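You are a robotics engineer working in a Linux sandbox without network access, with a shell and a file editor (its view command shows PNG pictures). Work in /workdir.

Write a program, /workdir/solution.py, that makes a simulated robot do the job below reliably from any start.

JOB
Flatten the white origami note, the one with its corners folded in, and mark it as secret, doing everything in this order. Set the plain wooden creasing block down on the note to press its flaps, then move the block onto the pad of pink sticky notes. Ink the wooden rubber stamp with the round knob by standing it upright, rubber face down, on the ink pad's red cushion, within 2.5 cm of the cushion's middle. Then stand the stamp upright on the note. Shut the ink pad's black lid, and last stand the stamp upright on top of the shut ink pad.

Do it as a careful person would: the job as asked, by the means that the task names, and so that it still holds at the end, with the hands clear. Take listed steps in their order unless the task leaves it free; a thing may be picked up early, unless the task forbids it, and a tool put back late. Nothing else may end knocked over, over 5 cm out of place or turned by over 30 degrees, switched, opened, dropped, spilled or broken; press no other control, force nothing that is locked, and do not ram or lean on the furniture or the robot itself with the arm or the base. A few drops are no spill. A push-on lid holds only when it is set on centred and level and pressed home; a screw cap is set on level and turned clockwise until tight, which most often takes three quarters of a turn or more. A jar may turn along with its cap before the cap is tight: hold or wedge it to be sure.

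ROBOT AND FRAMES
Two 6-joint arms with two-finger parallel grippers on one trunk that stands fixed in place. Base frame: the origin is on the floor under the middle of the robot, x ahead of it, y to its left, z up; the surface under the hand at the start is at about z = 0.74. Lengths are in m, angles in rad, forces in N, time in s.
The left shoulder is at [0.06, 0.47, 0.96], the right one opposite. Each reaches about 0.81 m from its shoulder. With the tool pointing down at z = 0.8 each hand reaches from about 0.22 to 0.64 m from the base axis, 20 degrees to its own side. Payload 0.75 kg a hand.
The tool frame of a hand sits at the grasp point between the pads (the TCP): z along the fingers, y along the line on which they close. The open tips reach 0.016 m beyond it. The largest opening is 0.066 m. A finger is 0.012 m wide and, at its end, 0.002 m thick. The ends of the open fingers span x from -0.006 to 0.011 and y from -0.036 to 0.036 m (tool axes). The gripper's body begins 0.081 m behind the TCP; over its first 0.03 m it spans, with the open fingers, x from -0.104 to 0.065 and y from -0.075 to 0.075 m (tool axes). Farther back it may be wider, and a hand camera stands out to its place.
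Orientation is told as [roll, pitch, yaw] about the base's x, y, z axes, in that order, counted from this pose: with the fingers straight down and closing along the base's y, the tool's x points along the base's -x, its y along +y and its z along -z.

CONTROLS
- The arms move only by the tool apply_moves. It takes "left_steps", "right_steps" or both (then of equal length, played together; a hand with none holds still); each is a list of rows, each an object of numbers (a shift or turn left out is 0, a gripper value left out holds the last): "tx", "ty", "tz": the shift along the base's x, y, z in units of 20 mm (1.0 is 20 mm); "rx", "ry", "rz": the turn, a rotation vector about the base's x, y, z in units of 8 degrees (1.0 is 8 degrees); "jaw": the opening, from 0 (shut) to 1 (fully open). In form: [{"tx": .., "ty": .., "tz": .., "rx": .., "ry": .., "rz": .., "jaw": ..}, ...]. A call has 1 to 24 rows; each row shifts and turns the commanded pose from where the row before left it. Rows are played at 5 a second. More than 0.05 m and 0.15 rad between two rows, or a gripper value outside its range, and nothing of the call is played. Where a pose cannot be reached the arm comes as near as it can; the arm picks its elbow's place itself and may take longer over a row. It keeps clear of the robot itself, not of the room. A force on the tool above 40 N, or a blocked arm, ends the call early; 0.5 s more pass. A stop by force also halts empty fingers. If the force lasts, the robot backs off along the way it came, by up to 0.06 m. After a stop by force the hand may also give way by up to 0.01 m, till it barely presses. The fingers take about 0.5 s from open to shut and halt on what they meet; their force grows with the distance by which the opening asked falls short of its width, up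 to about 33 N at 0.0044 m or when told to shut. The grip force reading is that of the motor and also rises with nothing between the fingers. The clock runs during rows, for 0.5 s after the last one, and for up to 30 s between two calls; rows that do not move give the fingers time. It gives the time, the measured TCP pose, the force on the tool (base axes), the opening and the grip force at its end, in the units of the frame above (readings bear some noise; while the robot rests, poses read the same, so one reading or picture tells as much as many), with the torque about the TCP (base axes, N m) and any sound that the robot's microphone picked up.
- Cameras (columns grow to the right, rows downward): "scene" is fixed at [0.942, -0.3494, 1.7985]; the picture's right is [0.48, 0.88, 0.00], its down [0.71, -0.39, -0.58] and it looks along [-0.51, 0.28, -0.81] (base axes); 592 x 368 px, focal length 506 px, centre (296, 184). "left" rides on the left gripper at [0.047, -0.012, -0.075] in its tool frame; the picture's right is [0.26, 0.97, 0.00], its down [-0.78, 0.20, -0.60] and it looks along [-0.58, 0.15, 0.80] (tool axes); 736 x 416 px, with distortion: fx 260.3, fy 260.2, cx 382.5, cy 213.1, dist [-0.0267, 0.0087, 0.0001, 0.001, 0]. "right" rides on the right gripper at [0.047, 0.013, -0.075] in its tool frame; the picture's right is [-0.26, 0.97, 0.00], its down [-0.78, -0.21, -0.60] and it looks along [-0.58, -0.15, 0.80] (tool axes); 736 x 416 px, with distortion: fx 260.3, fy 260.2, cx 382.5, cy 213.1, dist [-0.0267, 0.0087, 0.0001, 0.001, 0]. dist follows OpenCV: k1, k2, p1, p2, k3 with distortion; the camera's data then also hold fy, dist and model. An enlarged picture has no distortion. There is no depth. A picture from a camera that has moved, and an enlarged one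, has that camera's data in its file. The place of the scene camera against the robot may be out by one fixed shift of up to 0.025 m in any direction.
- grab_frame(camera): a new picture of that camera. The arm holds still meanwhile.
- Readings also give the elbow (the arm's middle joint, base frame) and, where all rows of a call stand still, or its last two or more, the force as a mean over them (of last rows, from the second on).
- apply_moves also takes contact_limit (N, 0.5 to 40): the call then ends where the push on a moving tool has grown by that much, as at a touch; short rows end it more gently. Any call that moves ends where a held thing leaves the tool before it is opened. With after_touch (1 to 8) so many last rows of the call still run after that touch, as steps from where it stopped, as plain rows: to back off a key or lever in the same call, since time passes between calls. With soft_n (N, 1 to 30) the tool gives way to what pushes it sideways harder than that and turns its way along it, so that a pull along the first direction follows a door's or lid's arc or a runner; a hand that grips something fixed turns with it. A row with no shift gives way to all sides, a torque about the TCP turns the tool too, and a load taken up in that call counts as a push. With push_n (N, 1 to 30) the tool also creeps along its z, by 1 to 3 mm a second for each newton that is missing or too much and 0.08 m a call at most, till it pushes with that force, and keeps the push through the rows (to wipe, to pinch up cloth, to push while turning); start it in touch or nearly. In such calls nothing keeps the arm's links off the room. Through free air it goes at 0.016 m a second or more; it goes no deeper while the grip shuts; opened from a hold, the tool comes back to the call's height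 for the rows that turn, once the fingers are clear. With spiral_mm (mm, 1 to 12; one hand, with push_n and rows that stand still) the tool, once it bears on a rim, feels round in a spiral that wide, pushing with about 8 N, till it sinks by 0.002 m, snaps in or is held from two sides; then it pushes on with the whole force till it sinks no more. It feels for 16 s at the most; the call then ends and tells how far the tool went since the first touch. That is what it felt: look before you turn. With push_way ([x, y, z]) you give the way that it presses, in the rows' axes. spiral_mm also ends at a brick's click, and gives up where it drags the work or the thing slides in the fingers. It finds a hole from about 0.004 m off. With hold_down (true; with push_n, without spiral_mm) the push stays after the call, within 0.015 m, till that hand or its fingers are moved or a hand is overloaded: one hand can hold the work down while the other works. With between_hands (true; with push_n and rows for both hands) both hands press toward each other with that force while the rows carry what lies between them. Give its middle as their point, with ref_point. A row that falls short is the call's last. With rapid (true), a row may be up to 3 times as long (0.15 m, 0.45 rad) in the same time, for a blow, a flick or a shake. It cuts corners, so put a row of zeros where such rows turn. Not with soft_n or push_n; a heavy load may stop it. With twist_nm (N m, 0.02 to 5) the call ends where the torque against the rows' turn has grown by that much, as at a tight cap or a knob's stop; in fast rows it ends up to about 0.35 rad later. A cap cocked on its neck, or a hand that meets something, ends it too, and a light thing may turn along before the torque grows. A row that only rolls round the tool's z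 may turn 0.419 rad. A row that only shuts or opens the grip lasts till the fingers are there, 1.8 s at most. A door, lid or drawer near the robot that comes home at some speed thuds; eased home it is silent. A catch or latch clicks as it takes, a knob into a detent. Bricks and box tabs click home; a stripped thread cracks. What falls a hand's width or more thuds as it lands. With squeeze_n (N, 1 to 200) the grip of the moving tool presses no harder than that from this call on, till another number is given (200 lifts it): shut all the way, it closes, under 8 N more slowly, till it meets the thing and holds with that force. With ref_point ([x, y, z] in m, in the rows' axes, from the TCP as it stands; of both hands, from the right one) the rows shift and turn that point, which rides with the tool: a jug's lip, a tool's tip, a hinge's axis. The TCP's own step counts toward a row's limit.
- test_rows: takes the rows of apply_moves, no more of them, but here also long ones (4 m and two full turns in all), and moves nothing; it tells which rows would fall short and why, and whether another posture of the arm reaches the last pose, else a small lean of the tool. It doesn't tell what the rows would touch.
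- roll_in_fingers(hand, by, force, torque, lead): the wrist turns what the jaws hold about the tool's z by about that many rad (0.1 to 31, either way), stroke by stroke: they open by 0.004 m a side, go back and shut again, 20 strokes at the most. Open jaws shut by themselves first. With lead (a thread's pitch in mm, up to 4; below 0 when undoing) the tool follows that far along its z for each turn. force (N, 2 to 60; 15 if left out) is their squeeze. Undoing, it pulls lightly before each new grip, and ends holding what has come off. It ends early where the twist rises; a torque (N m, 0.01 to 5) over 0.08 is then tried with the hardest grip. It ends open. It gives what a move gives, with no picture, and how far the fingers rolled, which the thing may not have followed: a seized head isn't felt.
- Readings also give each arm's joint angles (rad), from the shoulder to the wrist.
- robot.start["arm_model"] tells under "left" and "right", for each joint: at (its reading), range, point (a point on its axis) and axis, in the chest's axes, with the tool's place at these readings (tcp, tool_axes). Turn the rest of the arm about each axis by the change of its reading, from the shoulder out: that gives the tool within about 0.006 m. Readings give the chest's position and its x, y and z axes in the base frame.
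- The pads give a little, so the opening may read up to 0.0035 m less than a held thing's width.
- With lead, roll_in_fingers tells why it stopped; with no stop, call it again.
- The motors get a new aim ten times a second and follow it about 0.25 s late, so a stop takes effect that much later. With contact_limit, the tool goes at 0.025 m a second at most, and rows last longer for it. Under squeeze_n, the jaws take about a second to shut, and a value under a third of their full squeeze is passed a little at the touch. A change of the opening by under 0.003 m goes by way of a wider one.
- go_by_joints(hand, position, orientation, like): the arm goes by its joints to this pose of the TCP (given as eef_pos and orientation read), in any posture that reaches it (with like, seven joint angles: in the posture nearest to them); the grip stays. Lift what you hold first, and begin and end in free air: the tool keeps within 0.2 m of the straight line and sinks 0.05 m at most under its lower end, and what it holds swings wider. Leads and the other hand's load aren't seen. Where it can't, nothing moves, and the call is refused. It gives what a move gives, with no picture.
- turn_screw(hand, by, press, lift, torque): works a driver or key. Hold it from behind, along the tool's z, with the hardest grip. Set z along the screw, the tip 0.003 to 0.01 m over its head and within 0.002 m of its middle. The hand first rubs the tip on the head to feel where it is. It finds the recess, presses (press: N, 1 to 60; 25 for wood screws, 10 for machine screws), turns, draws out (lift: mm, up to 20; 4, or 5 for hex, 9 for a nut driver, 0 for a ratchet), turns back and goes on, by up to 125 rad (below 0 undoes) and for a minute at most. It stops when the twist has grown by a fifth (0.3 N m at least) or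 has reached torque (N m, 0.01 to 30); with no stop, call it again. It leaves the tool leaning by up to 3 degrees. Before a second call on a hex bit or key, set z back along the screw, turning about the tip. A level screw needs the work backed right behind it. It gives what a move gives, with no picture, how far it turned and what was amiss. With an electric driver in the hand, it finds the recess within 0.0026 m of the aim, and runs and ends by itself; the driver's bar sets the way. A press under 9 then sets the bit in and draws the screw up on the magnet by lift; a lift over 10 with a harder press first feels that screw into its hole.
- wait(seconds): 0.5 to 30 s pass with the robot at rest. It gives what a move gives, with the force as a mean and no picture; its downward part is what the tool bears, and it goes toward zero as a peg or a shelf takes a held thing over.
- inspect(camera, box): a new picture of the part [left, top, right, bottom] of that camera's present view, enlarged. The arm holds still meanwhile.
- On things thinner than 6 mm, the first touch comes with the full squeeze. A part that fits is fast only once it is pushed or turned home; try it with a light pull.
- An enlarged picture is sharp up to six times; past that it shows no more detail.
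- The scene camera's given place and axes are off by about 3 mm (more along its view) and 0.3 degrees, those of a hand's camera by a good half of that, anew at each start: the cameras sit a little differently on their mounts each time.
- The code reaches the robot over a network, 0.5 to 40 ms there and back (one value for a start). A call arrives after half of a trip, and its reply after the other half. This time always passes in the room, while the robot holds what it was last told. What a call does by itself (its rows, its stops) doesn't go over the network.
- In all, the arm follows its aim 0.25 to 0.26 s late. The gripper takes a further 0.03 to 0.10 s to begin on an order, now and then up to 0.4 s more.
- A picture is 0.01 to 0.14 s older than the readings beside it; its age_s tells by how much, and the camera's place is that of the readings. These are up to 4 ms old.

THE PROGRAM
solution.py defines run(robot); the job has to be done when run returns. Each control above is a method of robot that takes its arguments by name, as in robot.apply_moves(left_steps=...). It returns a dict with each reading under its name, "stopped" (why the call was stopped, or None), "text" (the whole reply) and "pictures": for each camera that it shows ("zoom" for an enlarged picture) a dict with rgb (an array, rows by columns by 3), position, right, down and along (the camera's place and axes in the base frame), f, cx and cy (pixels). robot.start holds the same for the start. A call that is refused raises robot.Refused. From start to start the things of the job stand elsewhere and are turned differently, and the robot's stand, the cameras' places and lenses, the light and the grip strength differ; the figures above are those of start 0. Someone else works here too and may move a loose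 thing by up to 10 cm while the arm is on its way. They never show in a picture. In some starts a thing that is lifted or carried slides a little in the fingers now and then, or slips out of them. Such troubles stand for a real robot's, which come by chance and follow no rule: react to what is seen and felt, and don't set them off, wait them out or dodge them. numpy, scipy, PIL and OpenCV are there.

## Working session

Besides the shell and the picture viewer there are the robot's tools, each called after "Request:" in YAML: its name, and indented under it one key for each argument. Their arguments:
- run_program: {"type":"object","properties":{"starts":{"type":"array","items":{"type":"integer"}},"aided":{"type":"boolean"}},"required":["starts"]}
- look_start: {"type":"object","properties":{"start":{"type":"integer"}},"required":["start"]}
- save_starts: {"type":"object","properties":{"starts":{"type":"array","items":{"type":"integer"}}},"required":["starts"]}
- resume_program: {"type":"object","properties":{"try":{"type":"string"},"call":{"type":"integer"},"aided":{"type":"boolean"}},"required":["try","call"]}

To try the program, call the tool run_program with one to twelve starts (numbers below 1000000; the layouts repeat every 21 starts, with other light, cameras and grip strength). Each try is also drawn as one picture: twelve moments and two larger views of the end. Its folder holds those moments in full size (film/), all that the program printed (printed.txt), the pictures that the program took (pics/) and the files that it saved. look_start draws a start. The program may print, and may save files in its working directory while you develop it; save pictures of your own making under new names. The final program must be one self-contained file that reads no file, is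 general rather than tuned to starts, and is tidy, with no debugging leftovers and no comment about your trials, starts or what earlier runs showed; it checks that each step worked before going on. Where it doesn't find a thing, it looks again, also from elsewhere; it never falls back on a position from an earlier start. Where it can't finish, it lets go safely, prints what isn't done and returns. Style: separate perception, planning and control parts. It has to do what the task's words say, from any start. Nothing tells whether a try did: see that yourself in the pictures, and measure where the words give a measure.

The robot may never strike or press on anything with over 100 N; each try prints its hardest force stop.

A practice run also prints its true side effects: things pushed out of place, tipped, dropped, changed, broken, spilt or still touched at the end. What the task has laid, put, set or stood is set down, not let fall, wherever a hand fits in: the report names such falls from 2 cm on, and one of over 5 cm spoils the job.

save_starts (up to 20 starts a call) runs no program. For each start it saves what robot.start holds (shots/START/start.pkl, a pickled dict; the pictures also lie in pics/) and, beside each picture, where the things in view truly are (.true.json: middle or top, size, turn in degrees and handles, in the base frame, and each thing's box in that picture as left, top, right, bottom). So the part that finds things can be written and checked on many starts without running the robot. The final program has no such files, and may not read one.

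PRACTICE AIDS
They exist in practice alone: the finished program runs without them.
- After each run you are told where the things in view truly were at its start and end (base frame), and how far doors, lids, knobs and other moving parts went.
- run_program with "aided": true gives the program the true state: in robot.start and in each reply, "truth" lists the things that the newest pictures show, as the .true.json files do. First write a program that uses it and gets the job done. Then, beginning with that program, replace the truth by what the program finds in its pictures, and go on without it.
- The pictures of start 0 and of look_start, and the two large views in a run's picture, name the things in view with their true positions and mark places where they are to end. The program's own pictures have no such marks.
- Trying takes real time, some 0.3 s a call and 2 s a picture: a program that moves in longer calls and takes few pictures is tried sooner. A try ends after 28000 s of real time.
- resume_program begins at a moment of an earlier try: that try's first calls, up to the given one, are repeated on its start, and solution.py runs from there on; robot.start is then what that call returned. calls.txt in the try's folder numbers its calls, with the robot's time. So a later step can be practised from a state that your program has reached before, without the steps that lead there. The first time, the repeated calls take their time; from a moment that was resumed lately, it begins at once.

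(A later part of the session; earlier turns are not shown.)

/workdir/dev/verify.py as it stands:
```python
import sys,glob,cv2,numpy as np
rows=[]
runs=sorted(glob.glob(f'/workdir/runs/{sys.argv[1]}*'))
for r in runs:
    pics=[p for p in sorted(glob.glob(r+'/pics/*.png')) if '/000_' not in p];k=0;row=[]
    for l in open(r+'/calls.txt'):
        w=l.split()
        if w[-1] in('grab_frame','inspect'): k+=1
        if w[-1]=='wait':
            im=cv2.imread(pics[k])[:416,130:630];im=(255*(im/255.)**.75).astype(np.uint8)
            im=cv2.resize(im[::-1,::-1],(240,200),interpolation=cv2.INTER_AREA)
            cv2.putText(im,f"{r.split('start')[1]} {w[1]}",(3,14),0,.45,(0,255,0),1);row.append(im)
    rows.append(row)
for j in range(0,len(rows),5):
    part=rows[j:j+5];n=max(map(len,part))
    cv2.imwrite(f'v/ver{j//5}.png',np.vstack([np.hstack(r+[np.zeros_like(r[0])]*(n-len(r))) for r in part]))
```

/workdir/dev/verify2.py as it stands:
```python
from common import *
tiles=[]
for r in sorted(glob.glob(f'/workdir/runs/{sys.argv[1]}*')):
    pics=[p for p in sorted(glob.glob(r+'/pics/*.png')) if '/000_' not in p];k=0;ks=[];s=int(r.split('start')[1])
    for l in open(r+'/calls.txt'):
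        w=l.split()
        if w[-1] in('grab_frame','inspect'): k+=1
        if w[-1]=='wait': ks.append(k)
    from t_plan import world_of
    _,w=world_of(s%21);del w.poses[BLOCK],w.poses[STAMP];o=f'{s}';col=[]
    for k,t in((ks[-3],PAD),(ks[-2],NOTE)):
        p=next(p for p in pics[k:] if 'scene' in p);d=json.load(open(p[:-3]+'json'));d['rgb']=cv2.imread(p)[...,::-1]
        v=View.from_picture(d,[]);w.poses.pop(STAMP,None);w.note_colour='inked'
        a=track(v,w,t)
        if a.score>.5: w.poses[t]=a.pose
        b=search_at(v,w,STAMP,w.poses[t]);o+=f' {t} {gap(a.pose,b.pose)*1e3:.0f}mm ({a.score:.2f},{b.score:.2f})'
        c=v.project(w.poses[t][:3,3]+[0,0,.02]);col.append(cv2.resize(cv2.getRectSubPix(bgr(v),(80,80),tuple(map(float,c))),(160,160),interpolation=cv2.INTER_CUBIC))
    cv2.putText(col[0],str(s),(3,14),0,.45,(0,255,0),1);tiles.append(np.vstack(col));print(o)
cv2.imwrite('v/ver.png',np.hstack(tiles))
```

Request:
run_program:
  starts: [170,180,181,182,183,184,185,186,187,188,189]

```text
start 170: the program ran to its end; ended at 270 s after 233 calls; force stops 0; side effects: none; picture: runs/059_start170/film.png
truly, at the start (base frame, m): creasing block middle [0.508, -0.272, 0.752], turned 65.0 degrees; folded note middle [0.283, -0.1, 0.744], its own corners [[0.296, -0.068, 0.761], [0.279, -0.134, 0.76], [0.257, -0.237, 0.752], [0.327, 0.033, 0.751]], 58% lying open; sticky notes middle [0.28, 0.154, 0.745], turned 67.0 degrees; rubber stamp middle [0.446, -0.241, 0.777], turned -135.0 degrees; ink pad middle [0.532, -0.008, 0.746], turned -21.0 degrees; ink pad lid middle [0.55, 0.038, 0.784], turned to 100.1 degrees (shut 0.0, open 178.0); pencil middle [0.366, -0.381, 0.827], turned -134.0 degrees; colored pencil middle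 [0.361, -0.387, 0.826], turned -135.0 degrees; colored pencil middle [0.355, -0.393, 0.827], turned -136.0 degrees; pencil pot middle [0.348, -0.374, 0.788], turned -135.0 degrees; eraser middle [0.319, -0.407, 0.749], turned -79.0 degrees; tape spool middle [0.298, -0.455, 0.784], turned -65.0 degrees; tape roll middle [0.296, -0.451, 0.783], turned -65.0 degrees; tape dispenser middle [0.297, -0.455, 0.768], turned -65.0 degrees
truly, at the end (base frame, m): creasing block middle [0.283, 0.147, 0.762], turned 67.0 degrees; folded note middle [0.288, -0.097, 0.743], its own corners [[0.301, -0.065, 0.761], [0.283, -0.131, 0.76], [0.259, -0.234, 0.751], [0.333, 0.035, 0.75]], 58% lying open; sticky notes middle [0.28, 0.154, 0.745], turned 67.0 degrees; rubber stamp middle [0.533, -0.009, 0.794], turned -21.0 degrees; ink pad middle [0.533, -0.011, 0.746], turned -21.0 degrees; ink pad lid middle [0.533, -0.011, 0.755], turned to -0.0 degrees (shut 0.0, open 178.0); colored pencil middle [0.355, -0.393, 0.827], turned -136.0 degrees; colored pencil middle [0.361, -0.387, 0.826], turned -135.0 degrees; pencil middle [0.366, -0.381, 0.827], turned -134.0 degrees; pencil pot middle [0.348, -0.374, 0.788], turned -135.0 degrees; tape spool middle [0.298, -0.455, 0.784], turned -65.0 degrees; tape roll middle [0.296, -0.451, 0.783], turned -65.0 degrees; tape dispenser middle [0.297, -0.455, 0.768], turned -65.0 degrees; eraser middle [0.319, -0.407, 0.749], turned -79.0 degrees; used-up tape core middle [0.237, -0.619, 0.749], turned -135.0 degrees; letter sheet middle [0.633, 0.322, 0.74], its own corners [[0.601, 0.495, 0.74], [0.457, 0.335, 0.74], [0.664, 0.148, 0.74], [0.809, 0.308, 0.74]], 100% lying open
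truly, parts that move: ink pad lid turns from 0 (shut) to 178 (open) degrees: 100.1 at the start, -0 to 100.2 on the way, -0 at the end; crayon case lid turns from 0 (shut) to 115 (open) degrees: -0 at the start, -0 to -0 on the way, -0 at the end; hole punch lever turns from 0 (shut) to 27 (open) degrees: -0 at the start, -0 to -0 on the way, -0 at the end

start 180: the program ran to its end; ended at 384 s after 311 calls; force stops 0; side effects: none; picture: runs/059_start180/film.png
truly, at the start (base frame, m): creasing block middle [0.419, -0.304, 0.752], turned -172.0 degrees; folded note middle [0.283, -0.17, 0.744], its own corners [[0.296, -0.138, 0.761], [0.279, -0.205, 0.76], [0.257, -0.308, 0.752], [0.327, -0.037, 0.751]], 58% lying open; sticky notes middle [0.45, 0.124, 0.745], turned -89.0 degrees; rubber stamp middle [0.506, -0.262, 0.777], turned -135.0 degrees; ink pad middle [0.499, -0.009, 0.746], turned 21.0 degrees; ink pad lid middle [0.48, 0.037, 0.784], turned to 100.1 degrees (shut 0.0, open 178.0); pencil middle [0.366, -0.452, 0.827], turned -134.0 degrees; colored pencil middle [0.361, -0.458, 0.826], turned -135.0 degrees; colored pencil middle [0.355, -0.464, 0.827], turned -136.0 degrees; pencil pot middle [0.348, -0.445, 0.788], turned -135.0 degrees; eraser middle [0.319, -0.478, 0.749], turned -79.0 degrees; tape spool middle [0.298, -0.526, 0.784], turned -65.0 degrees; tape roll middle [0.296, -0.522, 0.783], turned -65.0 degrees; tape dispenser middle [0.297, -0.525, 0.768], turned -65.0 degrees; pen cap middle [0.251, -0.521, 0.745], turned 157.0 degrees; letter sheet middle [0.633, 0.251, 0.74], its own corners [[0.601, 0.425, 0.74], [0.457, 0.264, 0.74], [0.664, 0.077, 0.74], [0.809, 0.238, 0.74]], 100% lying open
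truly, at the end (base frame, m): creasing block middle [0.452, 0.123, 0.762], turned -89.0 degrees; folded note middle [0.287, -0.171, 0.744], its own corners [[0.299, -0.139, 0.761], [0.283, -0.205, 0.76], [0.262, -0.308, 0.751], [0.329, -0.037, 0.751]], 58% lying open; sticky notes middle [0.452, 0.125, 0.745], turned -89.0 degrees; rubber stamp middle [0.504, -0.002, 0.794], turned -144.0 degrees; ink pad middle [0.503, -0.009, 0.746], turned 22.0 degrees; ink pad lid middle [0.503, -0.009, 0.755], turned to -0.0 degrees (shut 0.0, open 178.0); pencil middle [0.366, -0.452, 0.827], turned -134.0 degrees; colored pencil middle [0.355, -0.464, 0.827], turned -136.0 degrees; colored pencil middle [0.361, -0.458, 0.826], turned -135.0 degrees; pencil pot middle [0.348, -0.445, 0.788], turned -135.0 degrees; tape spool middle [0.298, -0.526, 0.784], turned -65.0 degrees; tape roll middle [0.296, -0.522, 0.783], turned -65.0 degrees; eraser middle [0.319, -0.478, 0.749], turned -79.0 degrees; tape dispenser middle [0.297, -0.525, 0.768], turned -65.0 degrees; used-up tape core middle [0.237, -0.689, 0.749], turned -135.0 degrees; letter sheet middle [0.633, 0.251, 0.74], its own corners [[0.601, 0.425, 0.74], [0.457, 0.264, 0.74], [0.664, 0.077, 0.74], [0.809, 0.238, 0.74]], 100% lying open
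truly, parts that move: ink pad lid turns from 0 (shut) to 178 (open) degrees: 100.1 at the start, -0 to 100.1 on the way, -0 at the end; crayon case lid turns from 0 (shut) to 115 (open) degrees: -0 at the start, -0 to -0 on the way, -0 at the end; hole punch lever turns from 0 (shut) to 27 (open) degrees: -0 at the start, -0 to -0 on the way, -0 at the end
Trying again, as a move was stopped in row 6 (right hand): the held thing left the tool.
Trying again, as a move was stopped in row 11 (left hand): the held thing left the tool.

start 181: the program ran to its end; ended at 572 s after 433 calls; force stops 0; side effects: creasing block tipped; picture: runs/059_start181/film.png
truly, at the start (base frame, m): creasing block middle [0.423, -0.361, 0.752], turned -112.0 degrees; folded note middle [0.248, -0.135, 0.744], its own corners [[0.261, -0.103, 0.761], [0.244, -0.169, 0.76], [0.221, -0.272, 0.752], [0.291, -0.002, 0.751]], 58% lying open; sticky notes middle [0.266, 0.136, 0.745], turned 31.0 degrees; rubber stamp middle [0.484, -0.224, 0.777], turned -135.0 degrees; ink pad middle [0.515, 0.011, 0.746], turned -46.0 degrees; ink pad lid middle [0.551, 0.046, 0.784], turned to 100.1 degrees (shut 0.0, open 178.0); colored pencil middle [0.325, -0.423, 0.826], turned -135.0 degrees; pencil pot middle [0.312, -0.41, 0.788], turned -135.0 degrees; letter sheet middle [0.598, 0.286, 0.74], its own corners [[0.566, 0.46, 0.74], [0.421, 0.3, 0.74], [0.629, 0.113, 0.74], [0.774, 0.273, 0.74]], 100% lying open; crayon case lid middle [0.834, -0.268, 0.781], turned to -0.0 degrees (shut 0.0, open 115.0)
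truly, at the end (base frame, m): creasing block middle [0.262, 0.131, 0.762], turned -107.0 degrees; folded note middle [0.273, -0.141, 0.743], its own corners [[0.282, -0.108, 0.761], [0.273, -0.176, 0.76], [0.263, -0.281, 0.751], [0.3, -0.004, 0.751]], 58% lying open; sticky notes middle [0.266, 0.136, 0.745], turned 31.0 degrees; rubber stamp middle [0.523, 0.003, 0.794], turned -166.0 degrees; ink pad middle [0.517, 0.008, 0.746], turned -46.0 degrees; ink pad lid middle [0.516, 0.008, 0.755], turned to -0.0 degrees (shut 0.0, open 178.0); pencil middle [0.331, -0.417, 0.827], turned -134.0 degrees; colored pencil middle [0.32, -0.428, 0.827], turned -136.0 degrees; colored pencil middle [0.325, -0.423, 0.826], turned -135.0 degrees; pencil pot middle [0.312, -0.41, 0.788], turned -135.0 degrees; tape spool middle [0.263, -0.491, 0.784], turned -65.0 degrees; tape roll middle [0.261, -0.487, 0.783], turned -65.0 degrees; eraser middle [0.283, -0.443, 0.749], turned -79.0 degrees; tape dispenser middle [0.262, -0.49, 0.768], turned -65.0 degrees; letter sheet middle [0.598, 0.286, 0.74], its own corners [[0.566, 0.46, 0.74], [0.421, 0.3, 0.74], [0.629, 0.113, 0.74], [0.774, 0.273, 0.74]], 100% lying open
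truly, parts that move: ink pad lid turns from 0 (shut) to 178 (open) degrees: 100.1 at the start, -0 to 100.2 on the way, -0 at the end; crayon case lid turns from 0 (shut) to 115 (open) degrees: -0 at the start, -0 to -0 on the way, -0 at the end; hole punch lever turns from 0 (shut) to 27 (open) degrees: -0 at the start, -0 to -0 on the way, -0 at the end; embosser lever turns from 0 (shut) to 18 (open) degrees: -0 at the start, -0 to -0 on the way, -0 at the end; pencil sharpener crank turns from 0 (shut) to 360 (open) degrees: 0 at the start, 0 to 0 on the way, 0 at the end
Trying again, as a move was stopped in row 11 (right hand): the held thing left the tool.
Trying again, as nothing bears the right hand.
Trying again, as the creasing block has moved.
Trying again, as the creasing block has moved.
Trying again, as the creasing block has moved.
Not done: the block has tipped over and could not be set upright again.

start 182: the program ran to its end; ended at 274 s after 257 calls; force stops 0; side effects: none; picture: runs/059_start182/film.png
truly, at the start (base frame, m): creasing block middle [0.468, -0.313, 0.752], turned -140.0 degrees; folded note middle [0.283, -0.1, 0.744], its own corners [[0.296, -0.068, 0.761], [0.279, -0.134, 0.76], [0.257, -0.237, 0.752], [0.327, 0.033, 0.751]], 58% lying open; sticky notes middle [0.355, 0.147, 0.745], turned -11.0 degrees; rubber stamp middle [0.506, -0.108, 0.777], turned -135.0 degrees; ink pad middle [0.5, 0.104, 0.746], turned -93.0 degrees; ink pad lid middle [0.55, 0.101, 0.784], turned to 100.1 degrees (shut 0.0, open 178.0); pencil middle [0.366, -0.381, 0.827], turned -134.0 degrees; colored pencil middle [0.361, -0.387, 0.826], turned -135.0 degrees; colored pencil middle [0.355, -0.393,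 0.827], turned -136.0 degrees; pencil pot middle [0.348, -0.374, 0.788], turned -135.0 degrees; tape roll middle [0.296, -0.451, 0.783], turned -65.0 degrees; tape dispenser middle [0.297, -0.455, 0.768], turned -65.0 degrees; letter sheet middle [0.633, 0.322, 0.74], its own corners [[0.601, 0.495, 0.74], [0.457, 0.335, 0.74], [0.664, 0.148, 0.74], [0.809, 0.308, 0.74]], 100% lying open; black pen middle [0.228, -0.505, 0.745], turned 157.0 degrees; crayon case lid middle [0.869, -0.233, 0.781], turned to -0.0 degrees (shut 0.0, open 115.0)
truly, at the end (base frame, m): creasing block middle [0.352, 0.141, 0.762], turned -117.0 degrees; folded note middle [0.269, -0.087, 0.744], its own corners [[0.281, -0.055, 0.761], [0.266, -0.122, 0.76], [0.247, -0.226, 0.751], [0.308, 0.047, 0.751]], 59% lying open; sticky notes middle [0.355, 0.147, 0.745], turned -11.0 degrees; rubber stamp middle [0.5, 0.105, 0.794], turned 163.0 degrees; ink pad middle [0.5, 0.104, 0.746], turned -93.0 degrees; ink pad lid middle [0.5, 0.104, 0.755], turned to -0.0 degrees (shut 0.0, open 178.0); colored pencil middle [0.355, -0.393, 0.827], turned -136.0 degrees; colored pencil middle [0.361, -0.387, 0.826], turned -135.0 degrees; pencil middle [0.366, -0.381, 0.827], turned -134.0 degrees; pencil pot middle [0.348, -0.374, 0.788], turned -135.0 degrees; tape spool middle [0.298, -0.455, 0.784], turned -65.0 degrees; tape roll middle [0.296, -0.451, 0.783], turned -65.0 degrees; tape dispenser middle [0.297, -0.455, 0.768], turned -65.0 degrees; eraser middle [0.319, -0.407, 0.749], turned -79.0 degrees; pen cap middle [0.251, -0.45, 0.745], turned 157.0 degrees; black pen middle [0.228, -0.505, 0.745], turned 157.0 degrees
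truly, parts that move: ink pad lid turns from 0 (shut) to 178 (open) degrees: 100.1 at the start, -0 to 100.1 on the way, -0 at the end; crayon case lid turns from 0 (shut) to 115 (open) degrees: -0 at the start, -0 to -0 on the way, -0 at the end; hole punch lever turns from 0 (shut) to 27 (open) degrees: -0 at the start, -0 to -0 on the way, -0 at the end

start 183: the program ran to its end; ended at 274 s after 247 calls; force stops 0; side effects: none; picture: runs/059_start183/film.png
truly, at the start (base frame, m): creasing block middle [0.409, -0.209, 0.752], turned 17.0 degrees; folded note middle [0.319, -0.064, 0.744], its own corners [[0.331, -0.032, 0.761], [0.314, -0.098, 0.76], [0.292, -0.202, 0.752], [0.362, 0.069, 0.751]], 58% lying open; sticky notes middle [0.332, 0.202, 0.745], turned -141.0 degrees; rubber stamp middle [0.511, -0.184, 0.777], turned -135.0 degrees; ink pad middle [0.54, 0.067, 0.746], turned 27.0 degrees; ink pad lid middle [0.517, 0.111, 0.784], turned to 100.1 degrees (shut 0.0, open 178.0); pencil middle [0.402, -0.346, 0.827], turned -134.0 degrees; colored pencil middle [0.396, -0.352, 0.826], turned -135.0 degrees; colored pencil middle [0.39, -0.357, 0.827], turned -136.0 degrees; pencil pot middle [0.383, -0.339, 0.788], turned -135.0 degrees; eraser middle [0.354, -0.372, 0.749], turned -79.0 degrees; tape spool middle [0.333, -0.42, 0.784], turned -65.0 degrees; tape roll middle [0.332, -0.416, 0.783], turned -65.0 degrees; tape dispenser middle [0.333, -0.419, 0.768], turned -65.0 degrees; letter sheet middle [0.668, 0.357, 0.74], its own corners [[0.637, 0.531, 0.74], [0.492, 0.37, 0.74], [0.7, 0.184, 0.74], [0.844, 0.344, 0.74]], 100% lying open; pen cap middle [0.286, -0.415, 0.745], turned 157.0 degrees
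truly, at the end (base frame, m): creasing block middle [0.331, 0.197, 0.762], turned 69.0 degrees; folded note middle [0.323, -0.068, 0.743], its own corners [[0.334, -0.035, 0.761], [0.32, -0.102, 0.76], [0.302, -0.206, 0.751], [0.361, 0.067, 0.751]], 59% lying open; sticky notes middle [0.333, 0.202, 0.745], turned -141.0 degrees; rubber stamp middle [0.541, 0.066, 0.794], turned 176.0 degrees; ink pad middle [0.54, 0.065, 0.746], turned 27.0 degrees; ink pad lid middle [0.541, 0.064, 0.755], turned to -0.0 degrees (shut 0.0, open 178.0); colored pencil middle [0.39, -0.357, 0.827], turned -136.0 degrees; colored pencil middle [0.396, -0.352, 0.826], turned -135.0 degrees; pencil middle [0.402, -0.346, 0.827], turned -134.0 degrees; tape spool middle [0.333, -0.42, 0.784], turned -65.0 degrees; tape roll middle [0.332, -0.416, 0.783], turned -65.0 degrees; pencil pot middle [0.383, -0.339, 0.788], turned -135.0 degrees; tape dispenser middle [0.333, -0.419, 0.768], turned -65.0 degrees; eraser middle [0.354, -0.372, 0.749], turned -79.0 degrees; pen cap middle [0.286, -0.415, 0.745], turned 157.0 degrees; black pen middle [0.263, -0.469, 0.745], turned 157.0 degrees
truly, parts that move: ink pad lid turns from 0 (shut) to 178 (open) degrees: 100.1 at the start, -0 to 100.2 on the way, -0 at the end; hole punch lever turns from 0 (shut) to 27 (open) degrees: -0 at the start, -0 to -0 on the way, -0 at the end

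start 184: the program ran to its end; ended at 267 s after 242 calls; force stops 0; side effects: none; picture: runs/059_start184/film.png
truly, at the start (base frame, m): creasing block middle [0.484, -0.252, 0.752], turned 49.0 degrees; folded note middle [0.283, -0.17, 0.744], its own corners [[0.296, -0.138, 0.761], [0.279, -0.205, 0.76], [0.257, -0.308, 0.752], [0.327, -0.037, 0.751]], 58% lying open; sticky notes middle [0.474, 0.062, 0.745], turned -112.0 degrees; rubber stamp middle [0.547, -0.142, 0.777], turned -135.0 degrees; ink pad middle [0.576, -0.002, 0.746], turned -155.0 degrees; ink pad lid middle [0.598, -0.047, 0.784], turned to 100.1 degrees (shut 0.0, open 178.0); pencil middle [0.366, -0.452, 0.827], turned -134.0 degrees; colored pencil middle [0.361, -0.458, 0.826], turned -135.0 degrees; colored pencil middle [0.355, -0.464, 0.827], turned -136.0 degrees; pencil pot middle [0.348, -0.445, 0.788], turned -135.0 degrees; tape spool middle [0.298, -0.526, 0.784], turned -65.0 degrees; tape roll middle [0.296, -0.522, 0.783], turned -65.0 degrees; tape dispenser middle [0.297, -0.525, 0.768], turned -65.0 degrees; letter sheet middle [0.633, 0.251, 0.74], its own corners [[0.601, 0.425, 0.74], [0.457, 0.264, 0.74], [0.664, 0.077, 0.74], [0.809, 0.238, 0.74]], 100% lying open; black pen middle [0.228, -0.575, 0.745], turned 157.0 degrees
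truly, at the end (base frame, m): creasing block middle [0.473, 0.059, 0.762], turned -127.0 degrees; folded note middle [0.277, -0.162, 0.744], its own corners [[0.29, -0.13, 0.761], [0.273, -0.197, 0.76], [0.252, -0.3, 0.751], [0.319, -0.029, 0.751]], 59% lying open; sticky notes middle [0.475, 0.062, 0.745], turned -112.0 degrees; rubber stamp middle [0.577, 0.0, 0.794], turned 25.0 degrees; ink pad middle [0.576, 0.0, 0.746], turned -155.0 degrees; ink pad lid middle [0.576, 0.0, 0.755], turned to -0.0 degrees (shut 0.0, open 178.0); pencil middle [0.366, -0.452, 0.827], turned -134.0 degrees; colored pencil middle [0.355, -0.464, 0.827], turned -136.0 degrees; colored pencil middle [0.361, -0.458, 0.826], turned -135.0 degrees; pencil pot middle [0.348, -0.445, 0.788], turned -135.0 degrees; tape spool middle [0.298, -0.526, 0.784], turned -65.0 degrees; tape roll middle [0.296, -0.522, 0.783], turned -65.0 degrees; eraser middle [0.319, -0.478, 0.749], turned -79.0 degrees; tape dispenser middle [0.297, -0.525, 0.768], turned -65.0 degrees; black pen middle [0.228, -0.575, 0.745], turned 157.0 degrees; used-up tape core middle [0.237, -0.689, 0.749], turned -135.0 degrees
truly, parts that move: ink pad lid turns from 0 (shut) to 178 (open) degrees: 100.1 at the start, -0 to 100.1 on the way, -0 at the end; crayon case lid turns from 0 (shut) to 115 (open) degrees: -0 at the start, -0 to -0 on the way, -0 at the end; hole punch lever turns from 0 (shut) to 27 (open) degrees: -0 at the start, -0 to -0 on the way, -0 at the end; embosser lever turns from 0 (shut) to 18 (open) degrees: -0 at the start, -0 to -0 on the way, -0 at the end

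start 185: the program ran to its end; ended at 261 s after 227 calls; force stops 0; side effects: none; picture: runs/059_start185/film.png
truly, at the start (base frame, m): creasing block middle [0.464, -0.287, 0.752], turned 177.0 degrees; folded note middle [0.319, -0.064, 0.744], its own corners [[0.331, -0.032, 0.761], [0.314, -0.098, 0.76], [0.292, -0.202, 0.752], [0.362, 0.069, 0.751]], 58% lying open; sticky notes middle [0.349, 0.19, 0.745], turned 89.0 degrees; rubber stamp middle [0.584, -0.163, 0.777], turned -135.0 degrees; ink pad middle [0.559, 0.046, 0.746], turned -30.0 degrees; ink pad lid middle [0.584, 0.089, 0.784], turned to 100.1 degrees (shut 0.0, open 178.0); pencil middle [0.402, -0.346, 0.827], turned -134.0 degrees; colored pencil middle [0.396, -0.352, 0.826], turned -135.0 degrees; colored pencil middle [0.39, -0.357, 0.827], turned -136.0 degrees; pencil pot middle [0.383, -0.339, 0.788], turned -135.0 degrees; tape spool middle [0.333, -0.42, 0.784], turned -65.0 degrees; tape roll middle [0.331, -0.416, 0.783], turned -65.0 degrees; tape dispenser middle [0.332, -0.419, 0.768], turned -65.0 degrees; black pen middle [0.263, -0.469, 0.745], turned 157.0 degrees; used-up tape core middle [0.272, -0.583, 0.749], turned -135.0 degrees
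truly, at the end (base frame, m): creasing block middle [0.349, 0.188, 0.762], turned -106.0 degrees; folded note middle [0.314, -0.059, 0.744], its own corners [[0.327, -0.027, 0.761], [0.309, -0.093, 0.76], [0.285, -0.196, 0.751], [0.36, 0.073, 0.751]], 59% lying open; sticky notes middle [0.349, 0.189, 0.745], turned 89.0 degrees; rubber stamp middle [0.56, 0.048, 0.794], turned -15.0 degrees; ink pad middle [0.561, 0.045, 0.746], turned -29.0 degrees; ink pad lid middle [0.561, 0.045, 0.755], turned to -0.0 degrees (shut 0.0, open 178.0); colored pencil middle [0.39, -0.357, 0.827], turned -136.0 degrees; colored pencil middle [0.396, -0.352, 0.826], turned -135.0 degrees; pencil middle [0.402, -0.346, 0.827], turned -134.0 degrees; tape spool middle [0.333, -0.42, 0.784], turned -65.0 degrees; tape roll middle [0.331, -0.416, 0.783], turned -65.0 degrees; pencil pot middle [0.383, -0.339, 0.788], turned -135.0 degrees; tape dispenser middle [0.332, -0.419, 0.768], turned -65.0 degrees; eraser middle [0.354, -0.372, 0.749], turned -79.0 degrees; pen cap middle [0.286, -0.415, 0.745], turned 157.0 degrees; black pen middle [0.263, -0.469, 0.745], turned 157.0 degrees
truly, parts that move: ink pad lid turns from 0 (shut) to 178 (open) degrees: 100.1 at the start, -0 to 100.2 on the way, -0 at the end; crayon case lid turns from 0 (shut) to 115 (open) degrees: -0 at the start, -0 to -0 on the way, -0 at the end; hole punch lever turns from 0 (shut) to 27 (open) degrees: -0 at the start, -0 to -0 on the way, -0 at the end

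start 186: the program ran to its end; ended at 257 s after 227 calls; force stops 0; side effects: none; picture: runs/059_start186/film.png
truly, at the start (base frame, m): creasing block middle [0.419, -0.272, 0.752], turned -2.0 degrees; folded note middle [0.319, -0.135, 0.744], its own corners [[0.331, -0.103, 0.761], [0.314, -0.169, 0.76], [0.292, -0.272, 0.752], [0.362, -0.002, 0.751]], 58% lying open; sticky notes middle [0.411, 0.078, 0.745], turned -21.0 degrees; rubber stamp middle [0.538, -0.158, 0.777], turned -135.0 degrees; ink pad middle [0.584, -0.02, 0.746], turned -29.0 degrees; ink pad lid middle [0.608, 0.024, 0.784], turned to 100.1 degrees (shut 0.0, open 178.0); pencil middle [0.402, -0.417, 0.827], turned -134.0 degrees; colored pencil middle [0.396, -0.423, 0.826], turned -135.0 degrees; colored pencil middle [0.39, -0.428, 0.827], turned -136.0 degrees; pencil pot middle [0.383, -0.41, 0.788], turned -135.0 degrees; eraser middle [0.354, -0.443, 0.749], turned -79.0 degrees; tape spool middle [0.333, -0.491, 0.784], turned -65.0 degrees; tape roll middle [0.331, -0.487, 0.783], turned -65.0 degrees; tape dispenser middle [0.332, -0.49, 0.768], turned -65.0 degrees; pen cap middle [0.286, -0.486, 0.745], turned 157.0 degrees; black pen middle [0.263, -0.54, 0.745], turned 157.0 degrees
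truly, at the end (base frame, m): creasing block middle [0.413, 0.076, 0.762], turned -141.0 degrees; folded note middle [0.317, -0.136, 0.744], its own corners [[0.329, -0.104, 0.761], [0.313, -0.171, 0.76], [0.292, -0.274, 0.751], [0.359, -0.003, 0.751]], 59% lying open; sticky notes middle [0.411, 0.079, 0.745], turned -21.0 degrees; rubber stamp middle [0.584, -0.019, 0.794], turned 30.0 degrees; ink pad middle [0.587, -0.022, 0.746], turned -28.0 degrees; ink pad lid middle [0.586, -0.023, 0.755], turned to -0.0 degrees (shut 0.0, open 178.0); colored pencil middle [0.39, -0.428, 0.827], turned -136.0 degrees; colored pencil middle [0.396, -0.423, 0.826], turned -135.0 degrees; pencil middle [0.402, -0.417, 0.827], turned -134.0 degrees; pencil pot middle [0.383, -0.41, 0.788], turned -135.0 degrees; tape spool middle [0.333, -0.491, 0.784], turned -65.0 degrees; tape roll middle [0.331, -0.487, 0.783], turned -65.0 degrees; eraser middle [0.354, -0.443, 0.749], turned -79.0 degrees; tape dispenser middle [0.332, -0.49, 0.768], turned -65.0 degrees; pen cap middle [0.286, -0.486, 0.745], turned 157.0 degrees; black pen middle [0.263, -0.54, 0.745], turned 157.0 degrees
truly, parts that move: ink pad lid turns from 0 (shut) to 178 (open) degrees: 100.1 at the start, -0 to 100.2 on the way, -0 at the end; crayon case lid turns from 0 (shut) to 115 (open) degrees: -0 at the start, -0 to -0 on the way, -0 at the end; hole punch lever turns from 0 (shut) to 27 (open) degrees: -0 at the start, -0 to -0 on the way, -0 at the end; embosser lever turns from 0 (shut) to 18 (open) degrees: -0 at the start, -0 to -0 on the way, -0 at the end

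start 187: the program ran to its end; ended at 270 s after 231 calls; force stops 0; side effects: none; picture: runs/059_start187/film.png
truly, at the start (base frame, m): creasing block middle [0.416, -0.274, 0.752], turned 171.0 degrees; folded note middle [0.283, -0.1, 0.744], its own corners [[0.296, -0.068, 0.761], [0.279, -0.134, 0.76], [0.257, -0.237, 0.752], [0.327, 0.033, 0.751]], 58% lying open; sticky notes middle [0.356, 0.127, 0.745], turned 69.0 degrees; rubber stamp middle [0.494, -0.18, 0.777], turned -135.0 degrees; ink pad middle [0.485, 0.02, 0.746], turned 119.0 degrees; ink pad lid middle [0.441, -0.004, 0.784], turned to 100.1 degrees (shut 0.0, open 178.0); pencil middle [0.366, -0.381, 0.827], turned -134.0 degrees; colored pencil middle [0.361, -0.387, 0.826], turned -135.0 degrees; colored pencil middle [0.355, -0.393, 0.827], turned -136.0 degrees; pencil pot middle [0.348, -0.374, 0.788], turned -135.0 degrees; eraser middle [0.319, -0.407, 0.749], turned -79.0 degrees; tape spool middle [0.298, -0.455, 0.784], turned -65.0 degrees; tape roll middle [0.296, -0.451, 0.783], turned -65.0 degrees; tape dispenser middle [0.297, -0.455, 0.768], turned -65.0 degrees; pen cap middle [0.251, -0.45, 0.745], turned 157.0 degrees; letter sheet middle [0.633, 0.322, 0.74], its own corners [[0.601, 0.495, 0.74], [0.457, 0.335, 0.74], [0.664, 0.148, 0.74], [0.809, 0.308, 0.74]], 100% lying open
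truly, at the end (base frame, m): creasing block middle [0.357, 0.126, 0.762], turned -111.0 degrees; folded note middle [0.297, -0.094, 0.743], its own corners [[0.314, -0.064, 0.761], [0.288, -0.127, 0.76], [0.251, -0.226, 0.751], [0.359, 0.032, 0.751]], 59% lying open; sticky notes middle [0.356, 0.127, 0.745], turned 69.0 degrees; rubber stamp middle [0.488, 0.02, 0.794], turned 148.0 degrees; ink pad middle [0.488, 0.017, 0.746], turned 118.0 degrees; ink pad lid middle [0.489, 0.017, 0.755], turned to -0.0 degrees (shut 0.0, open 178.0); colored pencil middle [0.355, -0.393, 0.827], turned -136.0 degrees; colored pencil middle [0.361, -0.387, 0.826], turned -135.0 degrees; pencil middle [0.366, -0.381, 0.827], turned -134.0 degrees; pencil pot middle [0.348, -0.374, 0.788], turned -135.0 degrees; tape spool middle [0.298, -0.455, 0.784], turned -65.0 degrees; tape roll middle [0.296, -0.451, 0.783], turned -65.0 degrees; tape dispenser middle [0.297, -0.455, 0.768], turned -65.0 degrees; eraser middle [0.319, -0.407, 0.749], turned -79.0 degrees; black pen middle [0.228, -0.505, 0.745], turned 157.0 degrees; letter sheet middle [0.633, 0.322, 0.74], its own corners [[0.601, 0.495, 0.74], [0.457, 0.335, 0.74], [0.664, 0.148, 0.74], [0.809, 0.308, 0.74]], 100% lying open
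truly, parts that move: ink pad lid turns from 0 (shut) to 178 (open) degrees: 100.1 at the start, -0 to 100.1 on the way, -0 at the end; crayon case lid turns from 0 (shut) to 115 (open) degrees: -0 at the start, -0 to -0 on the way, -0 at the end; hole punch lever turns from 0 (shut) to 27 (open) degrees: -0 at the start, -0 to -0 on the way, -0 at the end

start 188: the program ran to its end; ended at 347 s after 315 calls; force stops 0; side effects: none; picture: runs/059_start188/film.png
truly, at the start (base frame, m): creasing block middle [0.474, -0.289, 0.752], turned -98.0 degrees; folded note middle [0.354, -0.1, 0.744], its own corners [[0.367, -0.068, 0.761], [0.35, -0.134, 0.76], [0.327, -0.237, 0.752], [0.398, 0.033, 0.751]], 58% lying open; sticky notes middle [0.438, 0.232, 0.745], turned 158.0 degrees; rubber stamp middle [0.582, -0.111, 0.777], turned -135.0 degrees; ink pad middle [0.584, 0.013, 0.746], turned 142.0 degrees; ink pad lid middle [0.553, -0.027, 0.784], turned to 100.1 degrees (shut 0.0, open 178.0); pencil middle [0.437, -0.381, 0.827], turned -134.0 degrees; colored pencil middle [0.432, -0.387, 0.826], turned -135.0 degrees; colored pencil middle [0.426, -0.393, 0.827], turned -136.0 degrees; pencil pot middle [0.419, -0.374, 0.788], turned -135.0 degrees; tape spool middle [0.369, -0.455, 0.784], turned -65.0 degrees; tape roll middle [0.367, -0.451, 0.783], turned -65.0 degrees; eraser middle [0.389, -0.407, 0.749], turned -79.0 degrees; tape dispenser middle [0.368, -0.455, 0.768], turned -65.0 degrees; pen cap middle [0.321, -0.45, 0.745], turned 157.0 degrees; black pen middle [0.298, -0.505, 0.745], turned 157.0 degrees
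truly, at the end (base frame, m): creasing block middle [0.439, 0.233, 0.762], turned -111.0 degrees; folded note middle [0.341, -0.075, 0.744], its own corners [[0.359, -0.046, 0.761], [0.332, -0.109, 0.76], [0.293, -0.207, 0.752], [0.406, 0.049, 0.751]], 59% lying open; sticky notes middle [0.439, 0.232, 0.745], turned 158.0 degrees; rubber stamp middle [0.582, 0.01, 0.794], turned 157.0 degrees; ink pad middle [0.588, 0.012, 0.746], turned 141.0 degrees; ink pad lid middle [0.588, 0.012, 0.755], turned to -0.0 degrees (shut 0.0, open 178.0); colored pencil middle [0.426, -0.393, 0.827], turned -136.0 degrees; colored pencil middle [0.432, -0.387, 0.826], turned -135.0 degrees; pencil middle [0.437, -0.381, 0.827], turned -134.0 degrees; tape spool middle [0.369, -0.455, 0.784], turned -65.0 degrees; tape roll middle [0.367, -0.451, 0.783], turned -65.0 degrees; pencil pot middle [0.419, -0.374, 0.788], turned -135.0 degrees; tape dispenser middle [0.368, -0.455, 0.768], turned -65.0 degrees; eraser middle [0.389, -0.407, 0.749], turned -79.0 degrees; pen cap middle [0.321, -0.45, 0.745], turned 157.0 degrees; black pen middle [0.298, -0.505, 0.745], turned 157.0 degrees
truly, parts that move: ink pad lid turns from 0 (shut) to 178 (open) degrees: 100.1 at the start, -0 to 100.5 on the way, -0 at the end; crayon case lid turns from 0 (shut) to 115 (open) degrees: -0 at the start, -0 to -0 on the way, -0 at the end; hole punch lever turns from 0 (shut) to 27 (open) degrees: -0 at the start, -0 to -0 on the way, -0 at the end
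Trying again, as the rubber stamp has moved.

start 189: the program ran to its end; ended at 274 s after 252 calls; force stops 0; side effects: none; picture: runs/059_start189/film.png
truly, at the start (base frame, m): creasing block middle [0.469, -0.26, 0.752], turned 123.0 degrees; folded note middle [0.319, -0.135, 0.744], its own corners [[0.331, -0.103, 0.761], [0.314, -0.169, 0.76], [0.292, -0.272, 0.752], [0.362, -0.002, 0.751]], 58% lying open; sticky notes middle [0.4, 0.11, 0.745], turned 53.0 degrees; rubber stamp middle [0.525, -0.189, 0.777], turned -135.0 degrees; ink pad middle [0.53, 0.068, 0.746], turned -11.0 degrees; ink pad lid middle [0.54, 0.117, 0.784], turned to 100.1 degrees (shut 0.0, open 178.0); pencil middle [0.402, -0.417, 0.827], turned -134.0 degrees; colored pencil middle [0.396, -0.423, 0.826], turned -135.0 degrees; colored pencil middle [0.39, -0.428, 0.827], turned -136.0 degrees; pencil pot middle [0.383, -0.41, 0.788], turned -135.0 degrees; tape spool middle [0.333, -0.491, 0.784], turned -65.0 degrees; tape roll middle [0.331, -0.487, 0.783], turned -65.0 degrees; tape dispenser middle [0.332, -0.49, 0.768], turned -65.0 degrees; letter sheet middle [0.668, 0.286, 0.74], its own corners [[0.637, 0.46, 0.74], [0.492, 0.3, 0.74], [0.7, 0.113, 0.74], [0.844, 0.273, 0.74]], 100% lying open; black pen middle [0.263, -0.54, 0.745], turned 157.0 degrees
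truly, at the end (base frame, m): creasing block middle [0.4, 0.114, 0.762], turned 52.0 degrees; folded note middle [0.311, -0.133, 0.743], its own corners [[0.323, -0.1, 0.761], [0.308, -0.167, 0.76], [0.29, -0.271, 0.751], [0.35, 0.002, 0.751]], 59% lying open; sticky notes middle [0.4, 0.11, 0.745], turned 53.0 degrees; rubber stamp middle [0.529, 0.07, 0.794], turned -12.0 degrees; ink pad middle [0.526, 0.068, 0.746], turned -12.0 degrees; ink pad lid middle [0.526, 0.067, 0.755], turned to -0.0 degrees (shut 0.0, open 178.0); colored pencil middle [0.39, -0.428, 0.827], turned -136.0 degrees; colored pencil middle [0.396, -0.423, 0.826], turned -135.0 degrees; pencil middle [0.402, -0.417, 0.827], turned -134.0 degrees; pencil pot middle [0.383, -0.41, 0.788], turned -135.0 degrees; tape spool middle [0.333, -0.491, 0.784], turned -65.0 degrees; tape roll middle [0.331, -0.487, 0.783], turned -65.0 degrees; eraser middle [0.354, -0.443, 0.749], turned -79.0 degrees; tape dispenser middle [0.332, -0.49, 0.768], turned -65.0 degrees; pen cap middle [0.286, -0.486, 0.745], turned 157.0 degrees; black pen middle [0.263, -0.54, 0.745], turned 157.0 degrees
truly, parts that move: ink pad lid turns from 0 (shut) to 178 (open) degrees: 100.1 at the start, -0 to 100.2 on the way, -0 at the end; crayon case lid turns from 0 (shut) to 115 (open) degrees: -0 at the start, -0 to -0 on the way, -0 at the end; hole punch lever turns from 0 (shut) to 27 (open) degrees: -0 at the start, -0 to -0 on the way, -0 at the end
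```

```bash
cd /workdir; cmp solution.py dev/final_059.py && echo same; ls runs | tail -15; cd dev; export OPENBLAS_NUM_THREADS=1; python3 verify.py 059; python3 verify2.py 059; ls ../v v 2>/dev/null | head -50
```

```text
same
057_start177
057_start178
057_start179
058_start170
059_start170
059_start180
059_start181
059_start182
059_start183
059_start184
059_start185
059_start186
059_start187
059_start188
059_start189
170 ink pad 3mm (0.85,0.97) folded note 20mm (0.92,0.75)
180 ink pad 2mm (0.86,0.80) folded note 18mm (0.94,0.77)
181 ink pad 6mm (0.83,1.04) folded note 17mm (0.99,0.70)
182 ink pad 11mm (0.79,0.84) folded note 7mm (0.95,0.81)
183 ink pad 4mm (0.80,0.37) folded note 8mm (0.90,0.80)
184 ink pad 9mm (0.71,0.83) folded note 15mm (0.84,0.79)
185 ink pad 5mm (0.80,0.69) folded note 9mm (0.92,0.77)
186 ink pad 4mm (0.86,0.94) folded note 13mm (1.05,0.72)
187 ink pad 7mm (0.74,0.88) folded note 6mm (0.89,0.80)
188 ink pad 3mm (0.84,0.32) folded note 17mm (0.98,0.75)
189 ink pad 7mm (0.91,0.64) folded note 12mm (0.92,0.77)
v:
m1.png
m157.png
m161.png
m167.png
m2.png
ver.png
ver0.png
ver1.png
ver2.png
```

```bash
cd /workdir; cat runs/059_start181/printed.txt; cat runs/059_start181/calls.txt | cut -c1-170 | head -150
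```

```text
Trying again, as a move was stopped in row 11 (right hand): the held thing left the tool.
Trying again, as nothing bears the right hand.
Trying again, as the creasing block has moved.
Trying again, as the creasing block has moved.
Trying again, as the creasing block has moved.
Not done: the block has tipped over and could not be set upright again.
1 0.1 s grab_frame
2 3.2 s apply_moves
3 4.8 s apply_moves
4 4.8 s grab_frame
5 6.5 s inspect
6 6.8 s inspect
7 7.2 s inspect
8 7.4 s inspect
9 7.9 s inspect
10 8.2 s inspect
11 8.6 s inspect
12 9.2 s inspect
13 9.4 s inspect
14 9.6 s inspect
15 9.8 s inspect
16 13.4 s apply_moves
17 13.4 s grab_frame
18 17.8 s apply_moves
19 17.8 s grab_frame
20 20.1 s apply_moves
21 20.1 s grab_frame
22 22.6 s apply_moves
23 26.5 s apply_moves
24 26.5 s grab_frame
25 31.7 s apply_moves
26 31.7 s grab_frame
27 34.4 s apply_moves
28 34.5 s grab_frame
29 44.1 s apply_moves
30 44.1 s grab_frame
31 44.2 s grab_frame
32 46.3 s grab_frame
33 46.4 s inspect
34 51.5 s grab_frame
35 56.3 s apply_moves
36 56.3 s grab_frame
37 58.0 s apply_moves
38 58.0 s grab_frame
39 59.1 s apply_moves
40 60.8 s apply_moves
41 60.9 s grab_frame
42 62.4 s apply_moves
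43 63.7 s apply_moves
44 65.4 s apply_moves
45 65.4 s grab_frame
46 68.2 s apply_moves
47 69.8 s wait
48 71.1 s apply_moves
49 72.6 s apply_moves
50 72.6 s grab_frame
51 72.8 s grab_frame
52 72.8 s inspect
53 74.2 s inspect
54 77.5 s apply_moves
55 77.5 s grab_frame
56 80.6 s apply_moves
57 80.6 s grab_frame
58 80.6 s inspect
59 83.6 s apply_moves
60 83.6 s grab_frame
61 83.6 s inspect
62 85.5 s apply_moves
63 85.6 s grab_frame
64 85.6 s inspect
65 88.1 s apply_moves
66 91.9 s apply_moves
67 91.9 s grab_frame
68 91.9 s inspect
69 97.3 s apply_moves
70 98.9 s apply_moves
71 98.9 s grab_frame
72 98.9 s inspect
73 102.5 s apply_moves
74 102.5 s grab_frame
75 102.5 s inspect
76 103.8 s apply_moves
77 103.8 s grab_frame
78 103.9 s inspect
79 106.9 s grab_frame
80 136.5 s apply_moves
81 136.5 s grab_frame
82 138.2 s apply_moves
83 138.2 s grab_frame
84 139.7 s apply_moves
85 141.5 s apply_moves
86 141.5 s grab_frame
87 142.8 s apply_moves
88 144.3 s apply_moves
89 146.0 s apply_moves
90 146.0 s grab_frame
91 151.5 s apply_moves
92 152.6 s apply_moves
93 152.6 s grab_frame
94 153.6 s apply_moves
95 155.1 s apply_moves
96 156.7 s apply_moves
97 157.6 s apply_moves
98 158.5 s apply_moves
99 159.4 s apply_moves
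100 160.4 s apply_moves
101 161.3 s apply_moves
102 162.2 s apply_moves
103 163.1 s apply_moves
104 164.6 s apply_moves
105 165.5 s apply_moves
106 166.4 s apply_moves
107 167.9 s wait
108 173.6 s apply_moves
109 175.9 s apply_moves
110 177.5 s apply_moves
111 179.2 s apply_moves
112 180.1 s apply_moves
113 181.0 s apply_moves
114 181.9 s apply_moves
115 183.4 s apply_moves
116 184.3 s apply_moves
117 185.2 s apply_moves
118 185.9 s apply_moves
119 187.9 s apply_moves
120 189.8 s apply_moves
121 191.1 s apply_moves
122 193.6 s apply_moves
123 193.6 s grab_frame
124 196.5 s apply_moves
125 196.5 s grab_frame
126 196.5 s inspect
127 199.4 s apply_moves
128 199.4 s grab_frame
129 199.5 s inspect
130 201.4 s apply_moves
131 201.4 s grab_frame
132 201.5 s inspect
133 204.0 s apply_moves
134 207.7 s apply_moves
135 207.7 s grab_frame
136 207.8 s inspect
137 213.3 s apply_moves
138 214.8 s apply_moves
139 214.8 s grab_frame
140 214.9 s inspect
141 218.4 s apply_moves
142 218.4 s grab_frame
143 218.5 s inspect
144 219.8 s apply_moves
145 219.8 s grab_frame
146 219.9 s inspect
147 223.6 s grab_frame
148 257.8 s apply_moves
149 257.8 s grab_frame
150 259.4 s apply_moves
```

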